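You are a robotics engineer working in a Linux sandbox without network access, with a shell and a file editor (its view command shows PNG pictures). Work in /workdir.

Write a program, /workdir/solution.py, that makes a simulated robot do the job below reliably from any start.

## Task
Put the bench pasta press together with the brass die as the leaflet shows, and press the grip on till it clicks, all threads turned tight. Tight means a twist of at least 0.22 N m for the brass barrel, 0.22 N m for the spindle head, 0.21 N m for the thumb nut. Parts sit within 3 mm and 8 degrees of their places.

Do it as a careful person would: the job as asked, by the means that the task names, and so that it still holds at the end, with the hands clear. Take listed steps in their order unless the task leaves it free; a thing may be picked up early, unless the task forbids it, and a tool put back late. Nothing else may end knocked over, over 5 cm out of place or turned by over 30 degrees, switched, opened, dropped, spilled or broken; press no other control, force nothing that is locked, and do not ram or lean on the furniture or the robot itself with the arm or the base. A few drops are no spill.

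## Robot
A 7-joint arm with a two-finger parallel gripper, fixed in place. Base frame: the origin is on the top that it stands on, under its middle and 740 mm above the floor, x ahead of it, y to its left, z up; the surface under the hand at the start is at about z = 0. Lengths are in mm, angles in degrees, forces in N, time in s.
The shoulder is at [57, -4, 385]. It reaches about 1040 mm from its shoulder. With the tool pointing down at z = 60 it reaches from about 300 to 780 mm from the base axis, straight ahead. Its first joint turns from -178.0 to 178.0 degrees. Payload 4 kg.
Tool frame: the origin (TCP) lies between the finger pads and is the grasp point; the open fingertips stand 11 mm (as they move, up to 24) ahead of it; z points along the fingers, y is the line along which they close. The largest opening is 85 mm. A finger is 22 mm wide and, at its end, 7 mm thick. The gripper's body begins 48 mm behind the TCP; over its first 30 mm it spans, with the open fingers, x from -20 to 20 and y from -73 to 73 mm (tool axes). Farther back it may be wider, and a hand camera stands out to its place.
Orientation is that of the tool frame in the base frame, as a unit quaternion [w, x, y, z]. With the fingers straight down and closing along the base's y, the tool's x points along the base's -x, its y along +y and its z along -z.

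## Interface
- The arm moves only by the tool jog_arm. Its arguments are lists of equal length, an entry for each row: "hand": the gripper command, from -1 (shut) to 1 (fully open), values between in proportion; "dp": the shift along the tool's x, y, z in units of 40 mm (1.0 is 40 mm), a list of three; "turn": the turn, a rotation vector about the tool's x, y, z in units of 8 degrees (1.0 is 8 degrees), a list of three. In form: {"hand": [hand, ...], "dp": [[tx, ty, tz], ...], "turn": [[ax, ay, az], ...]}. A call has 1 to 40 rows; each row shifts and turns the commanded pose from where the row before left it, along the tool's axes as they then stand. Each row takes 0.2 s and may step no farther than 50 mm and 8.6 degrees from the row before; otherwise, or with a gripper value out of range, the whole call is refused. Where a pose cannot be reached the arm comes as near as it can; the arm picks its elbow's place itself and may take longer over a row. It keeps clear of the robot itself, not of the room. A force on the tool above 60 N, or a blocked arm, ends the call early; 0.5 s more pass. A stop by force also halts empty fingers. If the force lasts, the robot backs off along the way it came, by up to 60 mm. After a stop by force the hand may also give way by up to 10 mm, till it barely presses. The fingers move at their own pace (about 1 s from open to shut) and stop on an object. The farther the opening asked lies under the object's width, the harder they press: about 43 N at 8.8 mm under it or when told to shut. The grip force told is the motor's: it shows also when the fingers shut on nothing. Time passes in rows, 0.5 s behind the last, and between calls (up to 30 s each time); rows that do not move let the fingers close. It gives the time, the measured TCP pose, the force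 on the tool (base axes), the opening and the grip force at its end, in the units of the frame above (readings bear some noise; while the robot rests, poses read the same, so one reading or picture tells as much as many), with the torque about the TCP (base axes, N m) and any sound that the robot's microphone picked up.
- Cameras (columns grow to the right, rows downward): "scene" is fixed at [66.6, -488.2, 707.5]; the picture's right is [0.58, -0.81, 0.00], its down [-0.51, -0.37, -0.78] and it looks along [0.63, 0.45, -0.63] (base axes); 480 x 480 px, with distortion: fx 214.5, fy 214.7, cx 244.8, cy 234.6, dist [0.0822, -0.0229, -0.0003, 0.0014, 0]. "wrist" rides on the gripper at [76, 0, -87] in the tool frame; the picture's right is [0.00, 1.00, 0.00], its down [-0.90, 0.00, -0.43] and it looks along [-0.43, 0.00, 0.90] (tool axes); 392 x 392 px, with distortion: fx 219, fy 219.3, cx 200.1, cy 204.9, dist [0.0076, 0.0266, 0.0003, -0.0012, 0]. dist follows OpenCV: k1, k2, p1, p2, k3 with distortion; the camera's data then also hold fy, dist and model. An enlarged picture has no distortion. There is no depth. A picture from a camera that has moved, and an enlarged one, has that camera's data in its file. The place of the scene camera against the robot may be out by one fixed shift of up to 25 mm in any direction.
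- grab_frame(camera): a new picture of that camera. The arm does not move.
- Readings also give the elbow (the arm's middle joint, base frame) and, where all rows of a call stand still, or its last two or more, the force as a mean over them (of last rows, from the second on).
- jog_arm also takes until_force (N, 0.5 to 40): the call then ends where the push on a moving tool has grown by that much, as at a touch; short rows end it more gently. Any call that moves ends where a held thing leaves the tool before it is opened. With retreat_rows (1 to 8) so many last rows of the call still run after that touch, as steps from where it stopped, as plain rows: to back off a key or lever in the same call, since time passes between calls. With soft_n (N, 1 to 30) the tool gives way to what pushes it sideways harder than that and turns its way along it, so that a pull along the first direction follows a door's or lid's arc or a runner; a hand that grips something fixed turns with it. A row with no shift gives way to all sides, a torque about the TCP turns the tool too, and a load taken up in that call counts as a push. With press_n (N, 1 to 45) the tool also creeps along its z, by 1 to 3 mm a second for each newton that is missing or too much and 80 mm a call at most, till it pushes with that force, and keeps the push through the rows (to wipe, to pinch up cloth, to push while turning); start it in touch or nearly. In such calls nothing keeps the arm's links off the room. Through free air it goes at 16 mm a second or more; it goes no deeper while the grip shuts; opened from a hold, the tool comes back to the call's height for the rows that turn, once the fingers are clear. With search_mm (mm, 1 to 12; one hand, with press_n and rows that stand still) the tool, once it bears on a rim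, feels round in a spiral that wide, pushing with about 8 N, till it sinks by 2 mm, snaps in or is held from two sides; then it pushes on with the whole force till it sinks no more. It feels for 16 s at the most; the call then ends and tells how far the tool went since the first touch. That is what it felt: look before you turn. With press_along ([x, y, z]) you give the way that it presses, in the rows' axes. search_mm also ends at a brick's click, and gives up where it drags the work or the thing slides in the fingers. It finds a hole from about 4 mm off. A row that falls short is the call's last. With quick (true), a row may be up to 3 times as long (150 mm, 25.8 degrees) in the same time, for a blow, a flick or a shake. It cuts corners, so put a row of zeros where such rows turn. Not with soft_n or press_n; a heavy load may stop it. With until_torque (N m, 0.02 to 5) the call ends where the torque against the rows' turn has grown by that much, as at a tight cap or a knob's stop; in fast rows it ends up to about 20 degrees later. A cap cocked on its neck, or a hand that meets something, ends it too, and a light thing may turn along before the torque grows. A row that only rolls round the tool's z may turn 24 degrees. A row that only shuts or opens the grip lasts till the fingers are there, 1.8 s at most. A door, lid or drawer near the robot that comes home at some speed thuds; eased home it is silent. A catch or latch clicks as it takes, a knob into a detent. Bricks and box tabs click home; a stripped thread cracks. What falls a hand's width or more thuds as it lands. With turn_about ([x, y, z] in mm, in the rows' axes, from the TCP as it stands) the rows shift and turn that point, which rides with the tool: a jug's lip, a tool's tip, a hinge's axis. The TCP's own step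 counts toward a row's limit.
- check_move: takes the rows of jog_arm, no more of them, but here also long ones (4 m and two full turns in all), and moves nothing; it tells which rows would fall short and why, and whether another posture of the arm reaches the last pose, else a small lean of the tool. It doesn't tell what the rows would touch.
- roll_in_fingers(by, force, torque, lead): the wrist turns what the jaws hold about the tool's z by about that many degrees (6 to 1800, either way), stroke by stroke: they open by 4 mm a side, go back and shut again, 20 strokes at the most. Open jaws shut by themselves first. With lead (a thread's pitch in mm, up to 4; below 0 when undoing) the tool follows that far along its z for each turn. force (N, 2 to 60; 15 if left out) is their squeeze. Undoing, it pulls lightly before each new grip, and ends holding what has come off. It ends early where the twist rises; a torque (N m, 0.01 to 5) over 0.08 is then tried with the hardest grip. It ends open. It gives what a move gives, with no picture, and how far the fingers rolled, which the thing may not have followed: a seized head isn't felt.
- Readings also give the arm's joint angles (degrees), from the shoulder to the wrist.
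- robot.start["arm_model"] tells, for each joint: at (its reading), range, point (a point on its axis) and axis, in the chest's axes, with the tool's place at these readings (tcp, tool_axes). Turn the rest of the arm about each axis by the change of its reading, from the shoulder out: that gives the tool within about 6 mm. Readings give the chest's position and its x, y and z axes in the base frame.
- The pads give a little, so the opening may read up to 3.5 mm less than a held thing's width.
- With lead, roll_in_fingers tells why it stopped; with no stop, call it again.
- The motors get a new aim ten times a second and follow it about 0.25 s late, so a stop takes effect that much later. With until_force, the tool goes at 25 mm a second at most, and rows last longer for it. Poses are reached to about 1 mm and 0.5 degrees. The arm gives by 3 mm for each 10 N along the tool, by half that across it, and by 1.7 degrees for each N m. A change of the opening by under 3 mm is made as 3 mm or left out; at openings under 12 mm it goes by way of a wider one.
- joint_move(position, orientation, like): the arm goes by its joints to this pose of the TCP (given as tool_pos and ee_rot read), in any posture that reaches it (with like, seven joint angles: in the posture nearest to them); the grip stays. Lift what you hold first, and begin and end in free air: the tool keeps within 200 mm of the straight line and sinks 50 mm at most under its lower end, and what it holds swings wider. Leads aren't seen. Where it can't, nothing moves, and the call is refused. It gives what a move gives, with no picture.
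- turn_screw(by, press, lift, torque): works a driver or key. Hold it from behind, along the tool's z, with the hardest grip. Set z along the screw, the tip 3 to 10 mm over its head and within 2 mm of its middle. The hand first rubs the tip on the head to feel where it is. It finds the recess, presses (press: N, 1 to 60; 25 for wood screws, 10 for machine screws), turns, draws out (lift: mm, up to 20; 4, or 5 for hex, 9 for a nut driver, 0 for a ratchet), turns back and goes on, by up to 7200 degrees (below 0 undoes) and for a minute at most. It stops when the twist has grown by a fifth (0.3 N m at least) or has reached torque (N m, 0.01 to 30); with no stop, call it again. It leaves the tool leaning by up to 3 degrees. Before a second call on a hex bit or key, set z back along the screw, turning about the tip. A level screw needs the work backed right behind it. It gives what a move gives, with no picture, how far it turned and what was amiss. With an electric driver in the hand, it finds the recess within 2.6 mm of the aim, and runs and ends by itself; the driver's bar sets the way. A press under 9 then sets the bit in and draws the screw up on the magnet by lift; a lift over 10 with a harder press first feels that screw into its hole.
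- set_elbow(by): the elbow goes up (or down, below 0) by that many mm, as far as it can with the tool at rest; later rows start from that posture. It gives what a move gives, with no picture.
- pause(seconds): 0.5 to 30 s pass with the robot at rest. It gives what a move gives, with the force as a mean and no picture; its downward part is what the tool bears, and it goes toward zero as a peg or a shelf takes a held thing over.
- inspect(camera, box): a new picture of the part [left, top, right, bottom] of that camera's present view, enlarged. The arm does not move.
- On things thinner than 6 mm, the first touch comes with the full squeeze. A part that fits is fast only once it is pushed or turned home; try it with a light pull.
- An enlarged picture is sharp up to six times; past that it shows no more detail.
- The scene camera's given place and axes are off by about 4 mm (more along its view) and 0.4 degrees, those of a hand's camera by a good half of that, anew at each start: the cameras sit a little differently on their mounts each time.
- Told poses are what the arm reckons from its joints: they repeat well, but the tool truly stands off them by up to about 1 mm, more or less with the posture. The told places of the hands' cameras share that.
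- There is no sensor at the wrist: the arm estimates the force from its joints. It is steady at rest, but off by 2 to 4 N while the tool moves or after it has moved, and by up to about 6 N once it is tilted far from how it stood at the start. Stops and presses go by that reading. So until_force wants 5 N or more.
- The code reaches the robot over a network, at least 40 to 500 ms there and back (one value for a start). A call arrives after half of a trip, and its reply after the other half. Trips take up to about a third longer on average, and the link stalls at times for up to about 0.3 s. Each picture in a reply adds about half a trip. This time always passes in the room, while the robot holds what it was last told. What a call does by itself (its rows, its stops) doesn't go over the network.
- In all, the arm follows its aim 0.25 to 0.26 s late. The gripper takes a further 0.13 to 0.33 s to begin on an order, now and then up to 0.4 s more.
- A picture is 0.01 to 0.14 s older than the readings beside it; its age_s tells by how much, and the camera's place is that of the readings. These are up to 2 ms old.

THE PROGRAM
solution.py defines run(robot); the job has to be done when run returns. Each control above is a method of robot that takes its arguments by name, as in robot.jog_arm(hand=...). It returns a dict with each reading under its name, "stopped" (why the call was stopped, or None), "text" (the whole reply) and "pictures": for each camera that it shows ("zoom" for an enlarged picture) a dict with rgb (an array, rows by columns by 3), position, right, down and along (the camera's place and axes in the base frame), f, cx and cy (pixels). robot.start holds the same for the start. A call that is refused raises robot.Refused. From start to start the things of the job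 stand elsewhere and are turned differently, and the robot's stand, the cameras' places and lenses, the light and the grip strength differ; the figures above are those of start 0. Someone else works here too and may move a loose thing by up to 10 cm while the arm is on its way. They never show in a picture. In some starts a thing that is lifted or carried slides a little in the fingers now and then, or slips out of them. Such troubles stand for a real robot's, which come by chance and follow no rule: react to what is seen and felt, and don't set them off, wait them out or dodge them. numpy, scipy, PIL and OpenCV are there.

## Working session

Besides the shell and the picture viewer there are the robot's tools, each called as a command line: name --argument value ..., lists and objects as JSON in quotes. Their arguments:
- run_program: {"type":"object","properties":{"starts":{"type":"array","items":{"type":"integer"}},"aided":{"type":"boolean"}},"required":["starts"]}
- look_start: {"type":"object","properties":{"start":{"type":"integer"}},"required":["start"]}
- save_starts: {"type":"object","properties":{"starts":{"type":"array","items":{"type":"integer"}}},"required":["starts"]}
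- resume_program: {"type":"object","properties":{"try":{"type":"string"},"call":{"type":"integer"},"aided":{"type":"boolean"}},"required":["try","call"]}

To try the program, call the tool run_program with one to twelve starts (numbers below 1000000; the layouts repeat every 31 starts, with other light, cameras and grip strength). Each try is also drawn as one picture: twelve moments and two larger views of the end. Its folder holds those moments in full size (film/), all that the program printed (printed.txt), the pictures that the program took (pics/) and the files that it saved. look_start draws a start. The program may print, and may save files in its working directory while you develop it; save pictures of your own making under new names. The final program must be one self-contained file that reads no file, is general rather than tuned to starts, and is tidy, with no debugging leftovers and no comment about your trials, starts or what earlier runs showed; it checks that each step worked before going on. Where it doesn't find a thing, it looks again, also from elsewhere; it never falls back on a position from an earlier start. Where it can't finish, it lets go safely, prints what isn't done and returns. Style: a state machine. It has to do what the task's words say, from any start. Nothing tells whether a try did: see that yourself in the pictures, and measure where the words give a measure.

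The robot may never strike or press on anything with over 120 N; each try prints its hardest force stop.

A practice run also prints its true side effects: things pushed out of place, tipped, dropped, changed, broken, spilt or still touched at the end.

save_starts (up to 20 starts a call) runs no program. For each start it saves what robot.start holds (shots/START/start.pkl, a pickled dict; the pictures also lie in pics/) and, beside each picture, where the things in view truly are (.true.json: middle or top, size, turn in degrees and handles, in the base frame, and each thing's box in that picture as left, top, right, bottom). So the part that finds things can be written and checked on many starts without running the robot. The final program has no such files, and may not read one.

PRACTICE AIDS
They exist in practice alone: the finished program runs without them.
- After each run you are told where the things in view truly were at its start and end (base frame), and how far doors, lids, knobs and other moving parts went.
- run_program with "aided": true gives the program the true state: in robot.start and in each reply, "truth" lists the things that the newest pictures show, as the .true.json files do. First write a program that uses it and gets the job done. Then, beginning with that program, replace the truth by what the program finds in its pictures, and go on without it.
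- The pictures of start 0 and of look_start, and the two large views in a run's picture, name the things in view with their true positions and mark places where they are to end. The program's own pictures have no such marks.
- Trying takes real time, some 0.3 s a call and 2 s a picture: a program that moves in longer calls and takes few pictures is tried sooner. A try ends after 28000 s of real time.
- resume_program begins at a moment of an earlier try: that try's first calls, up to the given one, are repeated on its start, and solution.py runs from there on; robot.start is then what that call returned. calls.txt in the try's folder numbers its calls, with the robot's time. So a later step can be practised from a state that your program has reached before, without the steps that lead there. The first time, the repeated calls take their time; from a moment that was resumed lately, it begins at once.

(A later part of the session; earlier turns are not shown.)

```bash
cd /workdir; cat src/70_job.py
```

```text
# ---------------------------------------------------------------- moving, looking and handling

HOVER = 12.0
STROKE = 170.0


class Worker:
    """The arm at the bench: what the states of the job do with it."""

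    def __init__(self, robot):
        self.arm, self.bench = Arm(robot), Bench()
        self.model = self.arm.model
        self.held, self.held_width = None, 0.0

    # ---- moving

    def router(self):
        return Router(self.model, self.bench.things(), round(self.arm.opening), self.held)

    def travel(self, postures, costs):
        """Goes to the cheapest of some postures to which a way is free; gives its index."""
        router = self.router()
        for k in np.argsort(costs)[:8]:
            for _ in range(3):
                stops = np.isfinite(costs[k]) and router.route(self.arm.joints, postures[k])
                if not stops:
                    break
                if self.arm.follow(stops):
                    return k
        raise Setback("there is no free way for the arm")

    def go_near(self, tool, posture):
        """Goes to a tool pose in a posture like the given one, or else in any."""
        alike, good = self.model.polish(posture[None], tool[None, :3, 3], tool[None, :3, :3], 6)
        q = np.vstack([alike[good], self.model.postures(tool)[0]])
        self.travel(q, np.abs(q - posture).max(1))

    def go_above(self, point, wrist):
        """Goes with the tool pointing down to a point, with the last joint at a given angle."""
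        q, _ = self.model.postures(pose(point, axes_from(-Z, point)))
        costs = self.model.strain(q)
        q[:, 6] = wrist
        self.travel(q, costs)

    def clear_away(self, far=60.0):
        """Moves the hand in a straight line into the freest space above or behind it."""
        router, tool = self.router(), self.arm.aim
        ways = [Z, -tool[:3, 2], *(unit(heading(side) + Z * rise) for rise in (2, 0.6) for side in range(0, 360, 45))]
        lines = np.array([[pose(way * s) @ tool for s in np.linspace(0, far, 9)[1:]] for way in ways])
        rooms = np.minimum(router.tool_room(lines.reshape(-1, 4, 4)), 12).reshape(len(ways), -1)
        q, good = self.model.polish(np.tile(self.arm.joints, (len(ways), 1)), lines[:, -1, :3, 3], lines[:, -1, :3, :3], 6)
        good &= self.model.margin(q).min(1) > 2
        merits = rooms.min(1) + rooms.mean(1) + 12 * np.array(ways)[:, 2] + 100 * good
        return self.arm.glide(lines[np.argmax(merits), -1], 60)

    def back_out(self, opening):
        """Opens the fingers and draws them straight back."""
        self.arm.set_opening(opening)
        self.held = None
        self.arm.glide(self.arm.aim @ pose(-Z * STAND_OFF))

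    # ---- looking

    def look_at(self, subject, distance, slant, earlier=()):
        """Goes where the camera has a clear sight of a thing, from another side than in the earlier views."""
        tools, misses = viewpoints(subject.middle, distance, slant)
        eyes = tools[:, :3, :3] @ CAMERA_PLACE + tools[:, :3, 3]
        for view in earlier:
            misses += 3 * (unit(eyes - subject.middle) @ unit(view.eye - subject.middle) > 0.92)
        router = self.router()
        free = np.flatnonzero(router.tool_room(tools) > router.ROOM)
        q, index = self.model.postures(tools[free], (0, -25, 25))
        index = free[index]
        marks = carry(subject.pose, subject.shape.corners[::len(subject.shape.corners) // 25 + 1])
        hiders = self.bench.hiders(subject.shape)
        hidden = cache(lambda eye: 1 - in_sight(marks, np.array(eye), hiders, 6).mean())
        costs = misses[index] + self.model.effort(q, self.arm.joints) + [5 * hidden(tuple(eye)) for eye in eyes[index].round()]
        costs[np.minimum(arm_room(self.model, q, router.things), self_room(self.model, q)) < router.ROOM] = np.inf
        self.travel(q, costs)

    def picture_of(self, thing):
        return self.arm.picture(thing.middle, 1.1 * thing.shape.radius + 12)

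    def sweep(self, found, centre=None, radius=np.inf):
        """Looks closely at what could be loose things in the camera's view; `found` has the evidence for those seen so far."""
        bench, view = self.bench, self.arm.picture()
        shapes = [shape for shape in LIES if shape not in bench.mounted]
        known = lambda: [bench.loose[shape] for shape in found if shape in bench.loose]
        points = [point for point in likely_parts(view, bench.standing() + known())
                  if bench.on_table(point) and (centre is None or math.dist(point[:2], centre[:2]) < radius)]
        for point in points[:14]:
            if view.shows(view.project(point[None]), view.cover(known(), 3))[0]:
                close = self.arm.picture(point, 85)
                close.blocked |= close.cover(bench.standing(), 4)
                thing, result = recognise(close, point, shapes, bench.upset) or (None, None)
                log('spot',close.n,point,thing and (thing.shape.name,thing.middle,round(result.score,2),round(result.evidence)))  #D
                if thing and result.evidence > found.get(thing.shape, 0):
                    found[thing.shape] = result.evidence
                    bench.note(thing)
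        return view

    def sight_stack(self, view, point, things):
        """The shift that takes a point on some mounted things to where the view shows it."""
        hiders = self.bench.hiders(*(thing.shape for thing in things)) + ([self.in_hand] if self.held else [])
        result = fit(things, [view], pose(point), [2, 2, 0.3, 0, 0, 0], 2, hiders)
        note('stack',view,things,result,result.motion[:3,3])  #D
        if result.score < 0.3:
            raise Setback(f"the {things[-1].shape.name} doesn't show where it should be")
        return result.motion[:3, 3] * [1, 1, 0]

    def sight_square(self, views):
        """Measures how the spindle head is turned, from its square."""
        head, tries = self.bench.mounted[HEAD], []
        head = head.moved(pose(self.sight_stack(views[-1], carry(head.pose, SQUARE.middle), [head])))
        for yaw in range(0, 90, 10):
            square = Thing(SQUARE, pose(head.place, turn(Z, yaw)))
            result = fit([square], views, pose(square.middle), [0.4, 0.4, 0.4, 0, 0, 5], 0.7, [head])
            tries.append((result.score, bearing(square.moved(result.motion).pose[:3, 0])))
        log('square',np.round(np.array(tries)*[100,1]).astype(int).tolist(),'stand',round(bearing(self.bench.stand.pose[:3,0]),1))  #D
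        self.bench.mounted[HEAD].pose[:3, :3] = turn(Z, max(tries)[1])

    # ---- handling

    @property
    def in_hand(self):
        return self.held.moved(self.arm.tool)

    @property
    def hold(self):
        return Hold(inverse(self.held.pose), self.held_width)

    def holding(self):
        return -4.5 < self.arm.opening - self.held_width < 3

    def measure_held(self, view=None):
        """Measures how the held part sits in the fingers; it may have slid, or swivelled between the pads."""
        if not self.holding():
            raise Setback(f"the {self.held.shape.name} has left the fingers")
        tool, part = self.arm.tool, self.in_hand
        view, pads = view or self.picture_of(part), tool @ pose(Z * (fingertip(self.held_width) - 8))

        def merit_from(slide, swivel, give):
            start = part.moved(about(pads[:3, 3], turn(tool[:3, 1], swivel)) @ pose(part.axis * slide))
            result = fit([start], [view], pads, [give, 0.7, give, 1, 4, 1.5], give, self.bench.hiders())
            seen = start.moved(result.motion)
            far, wide = gap(pads, seen.pose @ inverse(part.pose) @ pads)
            return result.score - 0.015 * far - 0.006 * wide, result.score, seen

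        tries = [merit_from(0, swivel, give) for swivel, give in ((0, 2), (0, 5), (-12, 3), (12, 3))]
        if max(entry[0] for entry in tries) < 0.45:
            tries += [merit_from(slide, swivel, 4) for slide in (0, -9, 9, -18, 18) for swivel in (0, -14, 14, -30, 30)]
        _, score, seen = max(tries, key=lambda entry: entry[0])
        note('held',view,[seen],Fit(None,None,score),[round(t[1],2) for t in tries[:4]],len(tries),np.array(gap(pads, seen.pose @ inverse(part.pose) @ pads)),seen.place)  #D
        if score < 0.35:
            raise Setback(f"the {part.shape.name} doesn't show in the fingers")
        self.held = seen.moved(inverse(tool))

    def bring_over(self, goal_sets, rise):
        """Brings the held part to a height over the best of some poses; gives the Reach for that pose."""
        planner = Planner(self.model, self.bench.things())
        reach = next(filter(None, (planner.set_down(self.hold, goals, self.arm.joints) for goals in goal_sets)), None)
        if reach is None:
            raise Setback(f"the {self.held.shape.name} can't be set down as it is held")
        self.go_near(pose(Z * rise) @ reach.tool, reach.posture)
        return reach

    def surround(self, part, ahead):
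        """Puts the open fingers round a threaded part from above, with room to turn it by an angle; gives their pose."""
        arm, hold = self.arm, STEP_OF[part.shape].thread.hold
        arm.set_opening(hold.width + 16)
        tools = np.array([part.pose @ hold.spun(angle).tool for angle in range(0, 360, 30)])
        q, index = self.model.postures(pose(Z * (part.shape.height + 55 - hold.tool[2, 3])) @ tools)
        grasp = tools[index[self.travel(q, self.model.strain(q) + np.abs(q[:, 6] - ahead / 2) / 30)]]
        grasp = pose(self.sight_stack(self.picture_of(part), part.middle, [part])) @ grasp
        if arm.glide(grasp, 25, until_force=12):
            raise Setback(f"the fingers met something on their way round the {part.shape.name}")
        return grasp

    def reseat(self, part, grasp, angle):
        """Lifts a part just off its thread, turns it by an angle and sets it down again; gives the tool's new pose."""
        arm, hold = self.arm, STEP_OF[part.shape].thread.hold
        turned = grasp @ pose(axes=turn(Z, -angle))
        arm.set_opening(hold.width - 12)
        if not arm.glide(pose(Z * 5) @ grasp, 10, until_force=14):
            arm.glide(pose(Z * 5) @ turned)
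            arm.glide(pose(-Z * 1.5) @ turned, 10, until_force=8)
            grasp = turned
        arm.set_opening(hold.width + 16)
        return grasp

    def screw(self, part, preset=0.0):
        """Turns a threaded part, first set anew by an angle, till the twist has stopped two strokes in a row."""
        arm, step = self.arm, STEP_OF[part.shape]
        thread = step.thread
        grasp = self.surround(part, STROKE - preset)
        if abs(preset) > 4:
            grasp = self.reseat(part, grasp, preset)
        posture, lowest, stops = arm.joints, step.home + thread.hold.tool[2, 3], 0
        for _ in range(math.ceil((step.rest - step.home) / thread.lead * 360 / STROKE) + 8):
            stops = stops + 1 if arm.stroke(STROKE, lead=thread.lead, torque=thread.torque) else 0
            if stops == 2:
                break
            grasp[2, 3] = np.clip(arm.tool[2, 3], lowest, max(lowest, grasp[2, 3]))
            arm.rewind(grasp, posture)
        arm.glide(pose(Z * (part.shape.height + 55 - thread.hold.tool[2, 3])) @ arm.aim)
        return stops == 2


# ---------------------------------------------------------------- the job

class State(Enum):
    FIND_STAND = auto()
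    CALIBRATE = auto()
    SURVEY = auto()
    LOCATE = auto()
    TAKE = auto()
    PARK = auto()
    MOUNT = auto()
    CHECK = auto()
    FASTEN = auto()
    PRESS = auto()
    RECOVER = auto()
    FINISH = auto()
    GIVE_UP = auto()
    DONE = auto()


class Job(Worker):
    """The state machine: each state has a method of its name that does the work and gives the next state."""

    PATIENCE = 14

    def __init__(self, robot):
        super().__init__(robot)
        self.calibrated = False
        self.checked = True
        self.secured = set()
        self.shunned = []
        self.last_seen = None
        self.setbacks, self.trouble = Counter(), ""

    def run(self):
        state = State.FIND_STAND
        while state is not State.DONE:
            log('=====',state.name,len(self.bench.mounted),'t',self.arm.reading['t'],'call',COUNT[0]); checkpoint(self,state)  #D
            try:
                state = getattr(self, state.name.lower())()
            except Setback as setback:
                log('SETBACK',setback); print(round(self.arm.reading['t']),COUNT[0],state.name,setback)  #D
                self.trouble = str(setback)
                self.setbacks[len(self.secured)] += 1
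                state = State.RECOVER if self.setbacks[len(self.secured)] <= self.PATIENCE else State.GIVE_UP

    @property
    def step(self):
        """The step whose part goes on next."""
        return STEPS[len(self.bench.mounted)]

    def next_task(self):
        """The state that carries the job on from how things stand."""
        if STAND not in self.bench.fixtures:
            return State.FIND_STAND
        if not self.calibrated:
            return State.CALIBRATE
        top = self.bench.stack[-1].shape
        if top is not STAND and not self.checked:
            return State.CHECK
        if top is not STAND and top not in self.secured:
            return State.PRESS if top is GRIP else State.FASTEN
        if top is GRIP:
            return State.FINISH
        return State.LOCATE if self.step.shape in self.bench.loose else State.SURVEY

    def presume_mounted(self, part_pose=None):
        """Counts the next part as let go on the press, which has yet to be checked."""
        step = self.step
        height = step.rest if step.thread or step.shape is GRIP else step.home
        seat = self.bench.seats(step.shape, height)[0][0]
        self.bench.loose.pop(step.shape, None)
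        self.bench.mounted[step.shape] = Thing(step.shape, seat if part_pose is None else pose(seat[:3, 3], part_pose[:3, :3]))
        self.checked = False

    def find_stand(self):
        """Looks for the stand from where the hand is, then all round from higher up, then from either side."""
        start = self.arm.tool[:3, 3] * [1, 1, 0]
        stations = [(turn(Z, side) @ start + Z * 450, wrist) for side in (0, -35, 35) for wrist in (90, -30, -150)]
        for station in [None, *stations]:
            if station:
                self.go_above(*station)
            for point in likely_stands(self.arm.picture()):
                stand = recognise_stand(self.arm.picture(point, 170), point)
                if stand:
                    self.bench.set_stand(stand)
                    return State.CALIBRATE
        raise Setback("the stand is nowhere to be seen")

    def calibrate(self):
        """Measures the stand, and with it how the camera sits on the hand, from five sides."""
        stand, side, views = self.bench.stand, np.copysign(1, self.arm.joints[6]), []
        for height, wrist in ((470, 135), (470, -15), (170, -15), (170, -135), (170, 105)):
            self.go_above(stand.place + Z * height, side * wrist)
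< truncated lines 302-304 >
...t.motion).place)  #D
        if result.score < 0.4:
            del self.bench.fixtures[STAND]
            raise Setback("what looked like the stand doesn't measure like it")
        self.arm.mount_error = self.arm.mount_error @ result.camera
        self.bench.set_stand(stand.moved(result.motion))
        self.calibrated = True
        return State.SURVEY

    def survey(self):
        """Looks over the table for the loose things, from more and more places till the next part is found."""
        arm, bench, shape = self.arm, self.bench, self.step.shape
        stand, found = bench.stand, {}
        if self.last_seen is not None:
            self.look_at(Thing(shape, pose(self.last_seen * [1, 1, 0])), 380, 0)
            self.sweep(found, self.last_seen, 300)
        if shape not in found:
            for side in (0, 120, 240):
                q, _ = self.model.postures([pose(stand.place + Z * 470, stand.pose[:3, :3] @ turn(Z, side + 90 + off) @ DOWN)
                                            for off in (-15, 0, 15)])
                self.travel(q, self.model.effort(q, arm.joints))
                if LEAFLET not in bench.fixtures:
                    bench.fixtures[LEAFLET] = recognise_leaflet([arm.picture()], stand)
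                    note('leaflet',SEEN[-1],[bench.fixtures[LEAFLET]],Fit(None,None),bench.fixtures[LEAFLET].middle)  #D
                self.sweep(found)
        for x, y in ((0, -60), (-260, -180), (260, -180), (260, 120), (-260, 120), (0, 150), (-450, 0), (450, 0)):
            if shape not in found:
                bench.upset.add(shape)
                self.look_at(Thing(shape, stand.pose @ pose((x, y, 0))), 380, 25)
                self.sweep(found)
        if shape in found:
            return State.LOCATE
        self.presume_mounted()
        raise Setback(f"the {shape.name} is nowhere on the table")

    def locate(self):
        """Measures the next part and its neighbours where they lie, from above and from one side."""
        arm, bench, shape = self.arm, self.bench, self.step.shape
        part = bench.loose[shape]
        if part.middle[2] > 70:
            self.presume_mounted()
            return State.CHECK
        self.look_at(part, 290, 10)
        found, self.last_seen = {}, part.middle
        self.sweep(found, part.middle, 150)
        if shape not in found:
            del bench.loose[shape]
            raise Setback(f"the {shape.name} is no longer where it was")
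        part = bench.loose[shape]
        if REST not in bench.fixtures or shape is CRANK:
            rest = recognise_rest(arm.picture(part.middle, 140), part.middle, bench.hiders(REST))
            bench.fixtures.update({REST: rest} if rest else {})
            if rest: note('rest',SEEN[-1],[rest],Fit(None,None),rest.middle)  #D
        views = [self.picture_of(part)]
        self.look_at(part, 200, 35, views)
        views.append(self.picture_of(part))
        part, result = refine(part, views, bench.hiders(shape, REST))
        for v in views: note('refine',v,[part],result,part.middle,round(angle_between(part.axis,Z)))  #D
        if result.score < 0.42:
            raise Setback(f"the {shape.name} doesn't show in the same place from both sides")
        bench.loose[shape] = part
        return State.TAKE

    def take(self):
        """Takes the next part in a hold in which it can be mounted, or else in one in which it can be laid better."""
        arm, bench, shape = self.arm, self.bench, self.step.shape
        part = bench.loose[shape]
        if shape is not CRANK and abs(part.axis[2]) < 0.9:
            part = Thing(shape, pose(part.place, axes_from(part.axis, Z)))
        planner = Planner(self.model, bench.things(shape))
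        seats = bench.seats(shape, self.step.rest)
        options = [(State.MOUNT, holds_on(shape), seats[0])]
        options += [(State.PARK, carrying_holds_on(shape), goals) for goals in bench.parking(part)]
        options.insert(1 if shape in bench.upset else len(options), (State.MOUNT, holds_on(shape), seats[-1]))
        for then, holds, goals in options:
            transfer = planner.transfer(part, holds, goals, arm.joints, self.shunned)
            if transfer:
                break
        else:
            raise Setback(f"the {shape.name} can't be reached")
        hold, reach = transfer.hold, transfer.take
        log('plan',then.name,round(transfer.cost,1),'w',hold.width,'open',reach.opening,'lean',round(angle_between(reach.tool[:3,2],-Z)),'pitch',round(angle_between(hold.tool[:3,2],-Z)),hold.tool[:3,3],round(hold.cost,1))  #D
        arm.set_opening(reach.opening)
        self.go_near(reach.tool @ pose(-Z * STAND_OFF), reach.posture)
        grasp = self.confirm_place(part) @ reach.tool
        arm.glide(grasp @ pose(-Z * STAND_OFF * 0.7))
        arm.glide(grasp, 25, until_force=10)
        self.held_width = hold.width
        if gap(arm.tool, grasp)[0] < 3.5:
            arm.set_opening(hold.width - 12)
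        if not self.holding():
            self.shunned.append(grasp)
            self.back_out(reach.opening)
            raise Setback(f"the fingers did not get hold of the {shape.name}")
        self.held = Thing(shape, inverse(hold.tool))
        del bench.loose[shape]
        arm.glide(pose(Z * 10) @ arm.aim, 50)
        self.clear_away()
        self.measure_held()
        return then

    def confirm_place(self, part):
        """Looks at a part once more before the fingers go in; gives the small motion that it is off by."""
        view, hiders = self.picture_of(part), self.bench.hiders(part.shape, REST)
        result = fit([part], [view], pose(part.middle), [1.5, 1.5, 1, 0, 0, 2], 3, hiders)
        other, other_fit = recognise(view, part.middle, [part.shape], self.bench.upset) or (part, result)
        note('confirm',view,[part.moved(result.motion)],result,carry(result.motion,part.middle)-part.middle,other.middle-part.middle,round(other_fit.score,2))  #D
        moved = math.dist(other.middle, part.middle) > 5 and other_fit.evidence > 1.2 * result.evidence
        if moved or result.score < 0.42 or math.dist(carry(result.motion, part.middle), part.middle) > 5:
            raise Setback(f"the {part.shape.name} has been moved")
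        return pose(-Z * result.motion[2, 3]) @ result.motion

    def park(self):
        """Lays the held part on a free piece of the table."""
        arm, bench, shape = self.arm, self.bench, self.held.shape
        reach = self.bring_over(bench.parking(self.in_hand), 25)
        goal = reach.tool @ self.held.pose
        self.measure_held()
        arm.glide(pose(Z * 12) @ goal @ self.hold.tool)
        arm.glide(pose(-Z * 4) @ goal @ self.hold.tool, 12, until_force=6)
        if not self.holding():
            raise Setback(f"the {shape.name} has left the fingers")
        bench.loose[shape] = Thing(shape, goal)
        bench.upset.add(shape)
        self.back_out(reach.opening)
        self.setbacks[len(self.secured)] += 1
        return State.LOCATE if self.setbacks[len(self.secured)] <= self.PATIENCE else State.GIVE_UP

    def mount(self):
        """Sets the held part on the press; it is let go only when it has gone all the way on."""
        arm, bench, step = self.arm, self.bench, self.step
        rise = step.entry + HOVER - step.rest
        reach = self.bring_over(bench.seats(step.shape, step.rest), rise)
        seat = reach.tool @ self.held.pose
        mouth = seat[:3, 3] + Z * (step.entry - step.rest)
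        below = [bench.mounted[CRANK]] if step.shape is GRIP else bench.stack[-2:]
        for _ in range(3):
            view = arm.picture(mouth + Z * (HOVER / 2 + step.shape.height / 4), max(45, 1.3 * step.shape.radius))
            self.measure_held(view)
            goal = pose(self.sight_stack(view, mouth, below)) @ seat @ self.hold.tool
            far, wide = gap(arm.tool @ self.held.pose, pose(Z * rise) @ goal @ self.held.pose)
            log('off',round(far,1),round(wide,1))  #D
            if far < 3 and wide < 2.5:
                break
            arm.glide(pose(Z * rise) @ goal, 25, until_force=12)
        arm.heard = ""
        stopped = arm.glide(pose(Z * (rise - HOVER + 4)) @ goal, 25, until_force=10)
        if not stopped:
            arm.glide(pose(-Z * (0 if step.slides_home else 3)) @ goal, 12, until_force=8)
        log('depth',self.in_hand.place[2]-step.rest)  #D
        if self.holding() and self.in_hand.place[2] > step.rest + 2.3:
            arm.jog(np.zeros((4, 6)), press_n=11, search_mm=3, press_along=(-arm.tool[2, :3]).tolist())
            log('depth after search',self.in_hand.place[2]-step.rest)  #D
            if step.slides_home and self.in_hand.place[2] < step.entry - 10:
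                arm.glide(pose(Z * (step.rest - self.in_hand.place[2])) @ arm.aim, 25, until_force=8)
        self.measure_held()
        if self.in_hand.place[2] > step.rest + (10 if step.slides_home else 3.2):
            arm.glide(pose(Z * (step.entry + HOVER - self.in_hand.place[2])) @ arm.aim, 30)
            raise Setback(f"the {step.shape.name} did not go on")
        self.presume_mounted(seat)
        self.back_out(reach.opening)
        return State.CHECK

    def check(self):
        """Looks whether the top part of the press sits in its place."""
        bench, views = self.bench, []
        part = bench.stack[-1]
        shape, step = part.shape, STEP_OF[part.shape]
        for _ in range(3):
            self.look_at(part, 170, 10 if shape is PISTON else 35, views)
            views.append(self.picture_of(part))
            seen, result = measure_mounted(part, views, bench.hiders(shape))
            off, lean = seen.place - part.place, angle_between(seen.axis, Z)
            note('check',views[-1],[seen],result,off,round(lean,1),round(wrap(bearing(seen.pose[:3,0])-bearing(part.pose[:3,0])),1))  #D
            if result.score > 0.4 and np.hypot(*off[:2]) < 3 and -step.rest + step.home - 3 < off[2] < 2.5 and lean < 11:
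                if shape is HEAD:
                    self.sight_square([self.arm.picture(carry(part.pose, SQUARE.middle), 22)])
                if shape is CRANK:
                    part.pose[:3, :3] = seen.pose[:3, :3]
                if shape is NUT and NUT in self.secured:
                    self.sight_crank()
                if step.thread is None and shape is not GRIP:
                    self.secured.add(shape)
                self.checked, self.shunned, self.last_seen = True, [], None
                return self.next_task()
        del bench.mounted[shape]
        self.secured.discard(shape)
        bench.upset.add(shape)
        if result.score > 0.5:
            bench.loose[shape], self.checked = seen, True
            self.setbacks[len(self.secured)] += 1
            return State.TAKE
        self.last_seen = part.middle
        raise Setback(f"the {shape.name} is not on the press")

    def sight_crank(self):
        """Measures which way the crank points now that the nut holds it level."""
        crank = self.bench.mounted[CRANK]
        crank.pose[:3, :3] = axes_from(Z, crank.pose[:3, 0])
        view = self.picture_of(crank)
        result = fit([crank], [view], crank.pose, [1, 1, 0.5, 0, 0, 6], 5, self.bench.hiders(CRANK))
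        crank.pose[:3, :3] = result.motion[:3, :3] @ crank.pose[:3, :3]
        note('crank',view,[crank],result,round(wrap(bearing(crank.pose[:3,0])-bearing(self.bench.stand.pose[:3,0])),1))  #D

    def fasten(self):
        """Screws the top part tight. The head takes whole turns, so it is first set as the crank is to point."""
        part, preset = self.bench.stack[-1], 0.0
        if part.shape is HEAD:
            preset = wrap(bearing(self.bench.stand.pose[:3, 0]) - bearing(part.pose[:3, 0]), 90)
            log('preset',preset)  #D
        self.checked = False
        if not self.screw(part, preset):
            raise Setback(f"the {part.shape.name} did not come tight")
        part.pose[2, 3] = STEP_OF[part.shape].home
        self.secured.add(part.shape)
        return State.CHECK

    def press(self):
        """Presses the grip on with the shut fingers till it clicks, then makes sure that the threads are still tight."""
        arm, grip = self.arm, self.bench.mounted[GRIP]
        clicked = lambda: "snap" in arm.heard or "click" in arm.heard
        self.checked = False
        if not clicked():
            arm.set_opening(0)
            touch = grip.place + Z * (GRIP.height + fingertip(0))
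            q, _ = self.model.postures([pose(touch + Z * 30, turn(Z, side) @ DOWN) for side in range(0, 360, 30)])
            self.travel(q, self.model.effort(q, arm.joints))
            above = pose(touch + self.sight_stack(self.picture_of(grip), grip.middle, [grip]) + Z * 8, arm.aim[:3, :3])
            arm.glide(above)
            if not arm.glide(pose(-Z * 18) @ above, 10, until_force=6):
                raise Setback("the fingers did not meet the grip")
            for push in (12, 20, 28, 36, 45):
                if not clicked():
                    arm.jog(np.zeros((6, 6)), press_n=push)
            if not clicked():
                arm.glide(pose(-Z * 2.5) @ arm.aim, 5)
            arm.glide(pose(Z * 30) @ above, 40)
            if not clicked():
                raise Setback("the grip did not click")
        grip.pose[2, 3] = STEP_OF[GRIP].home
        if not self.screw(self.bench.mounted[NUT]):
            raise Setback("the threads did not come tight again")
        self.secured.add(GRIP)
        return State.CHECK

    def recover(self):
        """Finds out whether the hand still holds its part, and gets it clear of things."""
        arm = self.arm
        arm.call("pause", seconds=2)
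        if self.held and not self.holding():
            part, self.held = self.in_hand, None
            self.bench.upset.add(part.shape)
            self.last_seen, self.checked = part.middle, False
            seat = self.bench.seats(part.shape, 0)[0][0]
            if math.dist(part.place[:2], seat[:2, 3]) < 15 and part.place[2] > 80:
                self.presume_mounted()
            arm.set_opening(self.held_width + 11)
        if self.router().tool_room(arm.tool[None])[0] < (8 if self.held else 20):
            self.clear_away()
        if self.held:
            return State.MOUNT if self.setbacks[len(self.secured)] % 3 and self.held_width > 10 else State.PARK
        return self.next_task()

    def finish(self):
        self.clear_away()
        print("The press is together: its threads are tight and the grip has clicked on.")
        return State.DONE

    def give_up(self):
        """Lays down what the hand holds, gets clear, and tells what is not done."""
        with suppress(Setback):
            if self.held and self.holding():
                self.park()
        with suppress(Setback):
            self.clear_away()
        missing = [step.shape.name for step in STEPS if step.shape not in self.secured]
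        print(f"Not done: {', '.join(missing)}; {self.trouble}.")
        return State.DONE


def run(robot):
    Job(robot).run()
```

```bash
cd /workdir; cat src/00_head.py src/20_kit.py src/40_kin.py src/45_space.py
```

```text
"""Puts the bench pasta press together: die, barrel, piston, spindle head, crank, nut, grip.

Lengths are in mm and angles in degrees. A pose is a 4 x 4 matrix in the base frame.
"""
import math
from collections import Counter
from contextlib import suppress
from dataclasses import dataclass
from enum import Enum, auto
from functools import cache

import cv2
import numpy as np
from scipy.spatial.transform import Rotation as Rot

X, Y, Z = np.eye(3)


# ---------------------------------------------------------------- poses

def unit(v):
    v = np.asarray(v, float)
    return v / np.maximum(np.linalg.norm(v, axis=-1, keepdims=True), 1e-9)


def wrap(angle, period=360):
    return (angle + period / 2) % period - period / 2


def turn(axis, angle):
    return Rot.from_rotvec(unit(axis) * math.radians(angle)).as_matrix()


def heading(angle):
    return np.array([math.cos(math.radians(angle)), math.sin(math.radians(angle)), 0.0])


def bearing(v):
    return math.degrees(math.atan2(v[1], v[0]))


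def angle_between(a, b):
    return math.degrees(math.acos(np.clip(unit(a) @ unit(b), -1, 1)))


def axes_from(z, x):
    """Axes with the given z, their x as near to the given one as can be."""
    z = unit(z)
    x = unit(x - z * (z @ x))
    return np.column_stack([x, np.cross(z, x), z])


def pose(place=(0, 0, 0), axes=None):
    T = np.eye(4)
    T[:3, 3] = place
    if axes is not None:
        T[:3, :3] = axes
    return T


def about(point, rotation):
    """The motion that turns the world about a point."""
    return pose(point - rotation @ point, rotation)


def inverse(T):
    return np.linalg.inv(T)


def carry(T, points):
    return points @ T[:3, :3].T + T[:3, 3]


def gap(A, B):
    """How far apart two poses are, in mm and in degrees."""
    swing = Rot.from_matrix(A[:3, :3].T @ B[:3, :3]).magnitude()
    return np.linalg.norm(A[:3, 3] - B[:3, 3]), math.degrees(swing)


def twist(x):
    """The pose for a shift x[:3] and a rotation vector x[3:] in degrees."""
    return pose(x[:3], Rot.from_rotvec(np.radians(x[3:])).as_matrix())


def spread_over(length, spacing):
    """Evenly spaced fractions of a length."""
    count = max(1, round(length / spacing))
    return (np.arange(count) + 0.5) / count


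# ---------------------------------------------------------------- the kit
# Each part's z points up as it is mounted, from its underside.

RING = Lathe([(22, 70), (42, 70), (42, 88), (30.2, 88), (30.2, 99), (29, 100), (23, 100), (22, 99)])
STAND = Shape(
    "stand", "red", RING,
    Block((-16.5, 63, 10), (16.5, 95, 85)), Block((-16, 36, 70), (16, 68, 85)), Block((-60, 40, 0), (60, 124, 10)))
DIE_PROFILE = [(0, 0), (19.6, 0), (21.7, 2.4), (21.7, 6), (26.5, 6), (26.5, 17), (25.5, 18), (0, 18)]
DIE = Shape("brass die", "brass", Lathe(DIE_PROFILE))
SPARE_DIE = Shape("blue die", "blue", Lathe(DIE_PROFILE))
BARREL = Shape("brass barrel", "brass", Lathe([
    (32.7, 0), (35.7, 0), (35.8, 26), (27.2, 26), (27.4, 96), (24.2, 96), (24.2, 22), (31, 22), (31, 1.6)], groove=(35.8, 22.2)))
PISTON = Shape("piston", "white", Lathe([
    (0, 0), (21.5, 0), (23.5, 2), (23.5, 19), (22.5, 20), (9, 20), (9, 41.2), (8.2, 42), (0, 42)]))
HEAD = Shape("spindle head", "brass", Lathe([
    (0, 12), (28.2, 12), (28.2, 1.6), (29.7, 0), (32.5, 0), (32.6, 15.6), (30.7, 17.6), (19.8, 17.6), (19.7, 37.7),
    (7, 37.7), (7, 66.7), (10.9, 66.7), (10.9, 70.8), (3, 70.8), (3, 92.4), (2, 93.6), (0, 93.6)], groove=(32.6, 12.1)))
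SQUARE = Shape("spindle's square", "steel", Block((-5.5, -5.5, 70.8), (5.5, 5.5, 78)))
CRANK_THROW = 88.0
CRANK = Shape(
    "crank arm", "steel",
    Block((-16, -12, 0), (100, 12, 10)), Block((-6.2, -6.2, -0.01), (6.2, 6.2, 10.01), hollow=True),
    Lathe([(0, 10), (4, 10), (4, 27), (3, 28), (0, 28)], x=CRANK_THROW))
NUT = Shape("thumb nut", "black", Lathe([(3.4, 0), (6.9, 0), (6.9, 7), (13.8, 7), (13.8, 19), (3.4, 19)]))
GRIP = Shape("wooden grip", "beech", Lathe([
    (0, 20), (4.3, 20), (4.3, 1), (5.5, 0), (11, 0), (11.1, 20), (13.5, 36), (12.9, 47), (11.3, 50.5), (9, 52), (0, 52)],
    groove=(11.1, 19.9)))
REST = Shape(
    "crank rest", "walnut",
    Block((-34, -24, 0), (-22, 24, 12)), Block((22, -24, 0), (34, 24, 12)), Block((-24, -8, 0), (24, 8, 4)))
LEAFLET = Shape("leaflet", "paper", Block((-210, 0, 0), (210, 2, 305)))
LEAFLET_LEAN = 29
ROBOT_MOUNT = Shape(
    "robot's mount", "black",
    Block((-112, -135, 0), (112, 210, 102)), Block((-100, 130, 0), (-30, 200, 1100)), Block((10, -50, 0), (110, 50, 330)))
WALLS = Shape("walls", "grey", Block((-900, 440, -100), (900, 900, 1500)), Block((-900, -900, -100), (-590, 900, 1500)))


# ---------------------------------------------------------------- the arm as a model

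class Kinematics:
    """The arm's forward and inverse kinematics, for many postures at once."""

    def __init__(self, start):
        model = start["arm_model"]
        chest = np.array(start["chest position"])
        self.home = np.array(model["at"])
        self.low, self.high = np.array(model["range"]).T
        self.points = np.array(model["point"]) + chest
        self.axes = np.array([unit(a) for a in model["axis"]])
        self.tcp = np.array(model["tcp"]) + chest
        self.tool = Rot.from_matrix(np.array(model["tool_axes"]).T).as_matrix()
        _, tool, joints, _ = self.forward(np.zeros((1, 7)))
        self.upright_tool = tool[0]
        self.shoulder = np.append(joints[0, 0, :2], joints[0, 1, 2])
        self.upper = joints[0, 3, 2] - joints[0, 1, 2]
        self.fore = joints[0, 5, 2] - joints[0, 3, 2]
        self.hand = np.linalg.norm(self.tcp - self.points[5])

    def forward(self, q):
        """Tool places, tool axes, joint places and joint axes for postures q."""
        turn = np.tile(np.eye(3), (len(q), 1, 1))
        shift = np.zeros((len(q), 3))
        joints, axes = [], []
        for point, axis, angle in zip(self.points, self.axes, np.radians(q - self.home).T):
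            joints.append(turn @ point + shift)
            axes.append(turn @ axis)
            turn = turn @ Rot.from_rotvec(angle[:, None] * axis).as_matrix()
            shift = joints[-1] - turn @ point
        return turn @ self.tcp + shift, turn @ self.tool, np.stack(joints, 1), np.stack(axes, 1)

    def tools(self, q):
        T = np.tile(np.eye(4), (len(q), 1, 1))
        T[:, :3, 3], T[:, :3, :3] = self.forward(q)[:2]
        return T

    def polish(self, q, p, R, rounds=4):
        """The postures nearest to q that reach the poses, and which of them truly do."""
        for _ in range(rounds + 1):
            at, tool, joints, axes = self.forward(q)
            error = np.hstack([(p - at) / 300, Rot.from_matrix(R @ tool.transpose(0, 2, 1)).as_rotvec()])
            J = np.concatenate([np.cross(axes, at[:, None] - joints) / 300, axes], 2)
            step = J @ np.linalg.solve(J.transpose(0, 2, 1) @ J + 1e-4 * np.eye(6), error[..., None])
            q = q + np.clip(np.degrees(step[..., 0]), -20, 20)
        return q, np.abs(error).max(1) < 2e-3

    def margin(self, q):
        return np.minimum(q - self.low, self.high - q)

    def strain(self, q):
        """How awkward postures are: joints near their ends, the elbow far out, the wrist or the arm straight."""
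        tight = np.maximum(1 - self.margin(q) / 22, 0)
        return (3 * (tight ** 2).sum(1) + (q[:, 2] / 90) ** 2 + (q[:, 1] < 0) + (q[:, 4] / 200) ** 4 + 0.3 * (q[:, 5] < 0)
                + np.maximum(1 - np.abs(q[:, 5]) / 20, 0) + np.maximum(1 - q[:, 3] / 35, 0))

    def effort(self, q, start):
        """The strain of postures, with the trouble of getting to them."""
        return self.strain(q) + np.abs(q - start).max(1) / 400 + 0.5 * (q[:, 5] * start[5] < 0)

    def postures(self, tools, swivels=(0, -18, 18, -36, 36)):
        """All postures that reach the tool poses, with the index of the pose of each."""
        tools = np.reshape(tools, (-1, 4, 4))
        p, R = tools[:, :3, 3], tools[:, :3, :3]
        reach = p - self.hand * R[:, :, 2] - self.shoulder
        span = np.linalg.norm(reach, axis=1)
        index = np.repeat(np.flatnonzero((span < self.upper + self.fore - 2) & (span > 230)), len(swivels))
        if not len(index):
            return np.zeros((0, 7)), index
        reach, span = reach[index], span[index]
        swivel = np.resize(np.radians(swivels), len(index))
        bend = np.arccos((span ** 2 - self.upper ** 2 - self.fore ** 2) / (2 * self.upper * self.fore))
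        rise = np.arcsin(self.fore * np.sin(bend) / span)
        aim = np.column_stack([np.arctan2(reach[:, 1], reach[:, 0]), np.arccos(reach[:, 2] / span), swivel])
        upper = Rot.from_euler("ZYZ", aim) * Rot.from_euler("Y", -rise[:, None])
        wrist = (upper * Rot.from_euler("Y", bend[:, None])).inv() * Rot.from_matrix(R[index] @ self.upright_tool.T)
        both = lambda r: [r.as_euler("ZYZ", degrees=True) * [1, s, 1] + [t, 0, t] for s, t in ((1, 0), (-1, 180))]
        q = np.vstack([np.column_stack([a, np.degrees(bend), b]) for a in both(upper) for b in both(wrist)])
        q = wrap(q * [1, 1, -1, 1, -1, 1, -1])
        index = np.tile(index, 4)
        facing = np.abs(q[:, 2]) < 100
        q, index = q[facing], index[facing]
        q, good = self.polish(q, p[index], R[index])
        q = wrap(q)
        good &= self.margin(q).min(1) > 2
        return q[good], index[good]


# ---------------------------------------------------------------- the room that the arm needs

WIDEST = 85.0
PAD_LENGTH = 37.5
PAD_WIDTH = 22.0
CAMERA_PLACE = np.array([76.0, 0.0, -87.0])


def fingertip(opening):
    """How far the fingertips stand ahead of the TCP at an opening."""
    return math.sqrt(57.15 ** 2 - (opening / 2 - 5.1) ** 2) - 32.8


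@cache
def hand_balls(opening):
    """Balls (x, y, z, radius) that fill out the hand and its cameras, in the tool frame."""
    y, tip = opening / 2, fingertip(opening)
    elbow = (57 + opening / 14, -64 - opening / 3.5)
    fourfold = [((x, y + 3.5, tip - 3), (x, y + 3.5, tip - 34), 3.5) for x in (2.7, 8)] + [
        ((2, y + 8, tip - 11), (2, y + 8, tip - 40), 6),
        ((9, y + 7.6, tip - 43), (9, y + 25, tip - 49), 7),
        ((8, y + 25, tip - 49), (8, *elbow), 7.5),
        ((13, y + 6, tip - 55), (13, 12.7, -80), 7.5),
        ((6, 10, -62), (6, 28, -84), 15)]
    rods = [(np.multiply(a, m), np.multiply(b, m), r) for a, b, r in fourfold
            for m in ((1, 1, 1), (1, -1, 1), (-1, 1, 1), (-1, -1, 1))]
    rods += [((0, 0, -128), (0, 0, -240), 41), ((0, 0, -250), (0, 0, -310), 50),
             ((-25, 0, -112), (25, 0, -112), 16), ((-42, -7, -95), (-42, 7, -95), 16), ((-42, 0, -110), (-42, 0, -112), 19),
             ((78, -10, -99), (78, 10, -99), 21), ((50, 0, -115), (52, 0, -115), 14), ((58, -32, -152), (58, 32, -152), 21)]
    return np.vstack([np.column_stack([np.linspace(a, b, n), np.full(n, r)]) for a, b, r in rods
                      for n in [math.ceil(math.dist(a, b) / max(1.1 * r, 8)) + 1]])


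def fingers(tool, opening):
    """The hand as it stands in its own camera's way."""
    y, tip = opening / 2, fingertip(opening)
    knuckle, elbow = np.array([y + 7.6, tip - 47.2]), np.array([57 + opening / 14, -64 - opening / 3.5])
    solids = [Block((-20, -32, -100), (20, 32, -50))]
    for side in (-1, 1):
        solids += [Block((-11, side * y, tip - PAD_LENGTH), (11, side * (y + 7), tip)),
                   Block((-8, side * (y + 2), tip - 45), (8, side * (y + 14), tip - 6)),
                   Link(knuckle * [side, 1], (side * 12.7, -80), 19.5, 6.5),
                   Link(knuckle * [side, 1], (knuckle + [18, -2]) * [side, 1], 15, 8),
                   Link((knuckle + [18, -2]) * [side, 1], elbow * [side, 1], 15, 8)]
    return Thing(Shape("fingers", "black", *solids), tool)


def clearance(centres, radii, things, within=30.0):
    """For each set of balls, the least room to some things, counted up to `within`."""
    room = np.full(len(centres), within)
    for thing in things:
        room = np.minimum(room, (thing.distance(centres, within + radii) - radii).min(1))
    return room


def place_balls(tools, balls):
    return balls[:, :3] @ tools[:, :3, :3].transpose(0, 2, 1) + tools[:, None, :3, 3]


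def hand_room(tools, opening, things, table=True):
    """For each tool pose, the hand's least room to some things and to the table."""
    balls = hand_balls(opening)
    centres = place_balls(np.reshape(tools, (-1, 4, 4)), balls)
    room = clearance(centres, balls[:, 3], things)
    leeway = np.where(balls[:, 3] < 6.5, 1.5, -3.0)
    return np.minimum(room, (centres[..., 2] - balls[:, 3] + leeway).min(1)) if table else room


def arm_room(model, q, things):
    """For each posture, the least room round the elbow and the forearm."""
    joints = model.forward(q)[2]
    chain = [joints[:, a] + s * (joints[:, b] - joints[:, a])
             for a, b, shares in ((1, 3, (0.5, 0.75)), (3, 5, np.linspace(0, 1, 7))) for s in shares]
    centres = np.stack(chain, 1)
    return np.minimum(clearance(centres, 55.0, things), centres[..., 2].min(1) - 55)


def self_room(model, q):
    """For each posture, about how much room the hand has to the upper arm."""
    p, R, joints, _ = model.forward(q)
    centres = p[:, None] + np.array([[0, 0, 20], [0, 0, -100], [55, 0, -110], [0, 0, -220]]) @ R.transpose(0, 2, 1)
    link = joints[:, 3, None] - joints[:, 1, None]
    offset = centres - joints[:, 1, None]
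    share = np.clip((offset * link).sum(2) / (link ** 2).sum(2), 0, 1)
    return np.linalg.norm(offset - share[..., None] * link, axis=2).min(1) - 110


class Router:
    """Finds ways through joint space that keep the arm and what it holds off the things about."""

    ROOM = 25.0

    def __init__(self, model, things, opening, held=None):
        self.model, self.things = model, things
        self.balls = hand_balls(opening)
        if held is not None:
            skin = carry(held.pose, held.shape.corners[::3])
            self.balls = np.vstack([self.balls, np.column_stack([skin, np.full(len(skin), 3.0)])])

    def tool_room(self, tools):
        """For each tool pose, the least room round the hand and what it holds."""
        centres, radii = place_balls(tools, self.balls), self.balls[:, 3]
        return np.minimum(clearance(centres, radii, self.things), (centres[..., 2] - radii).min(1))

    def room(self, q):
        return np.min([self.tool_room(self.model.tools(q)), arm_room(self.model, q, self.things), self_room(self.model, q)], axis=0)

    def clear(self, a, b):
        """Whether the straight way from a to b is free; next to its ends it may be as tight as they are."""
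        q = np.linspace(a, b, int(np.abs(b - a).max() / 2) + 3)
        room = self.room(q)
        way = np.append(0, np.cumsum(np.linalg.norm(np.diff(self.model.forward(q)[0], axis=0), axis=1)))
        need = np.minimum(np.minimum(room[0] + 0.1 * way, room[-1] + 0.1 * (way[-1] - way)) - 2, self.ROOM)
        return bool(np.all(room >= need))

    def raised(self, q, by):
        """A posture near q with the hand higher and, if need be, nearer to the base."""
        p, R = self.model.forward(q[None])[:2]
        for inward in (0, 0.4, 0.8):
            up, good = self.model.polish(q[None], p + by * (Z - inward * unit(p * [1, 1, 0])), R, 8)
            if good[0] and self.model.margin(up).min() > 1:
                return up[0]
        return None

    def route(self, a, b):
        """The postures to pass on the way from a to b, or None."""
        if self.clear(a, b):
            return [b]
        outs, ins = [a], [b]
        for by in (50, 110, 190, 280):
            for ends, others in ((outs, ins), (ins, outs)):
                up = self.raised(ends[0], by)
                if up is None or not self.clear(ends[0], up):
                    continue
                ends.append(up)
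                for other in others:
                    if self.clear(up, other):
                        vias = [up, other] if ends is outs else [other, up]
                        return [q for q in vias if q is not a and q is not b] + [b]
        for shoulder, elbow in ((10, 75), (0, 50)):
            high = [np.array([q[0], shoulder, 0, elbow, *q[4:]]) for q in (outs[-1], ins[-1])]
            stops = [outs[-1], *high, ins[-1]]
            if all(self.clear(p, q) for p, q in zip(stops, stops[1:])):
                return [q for q in stops if q is not a and q is not b] + [b]
        return None
```

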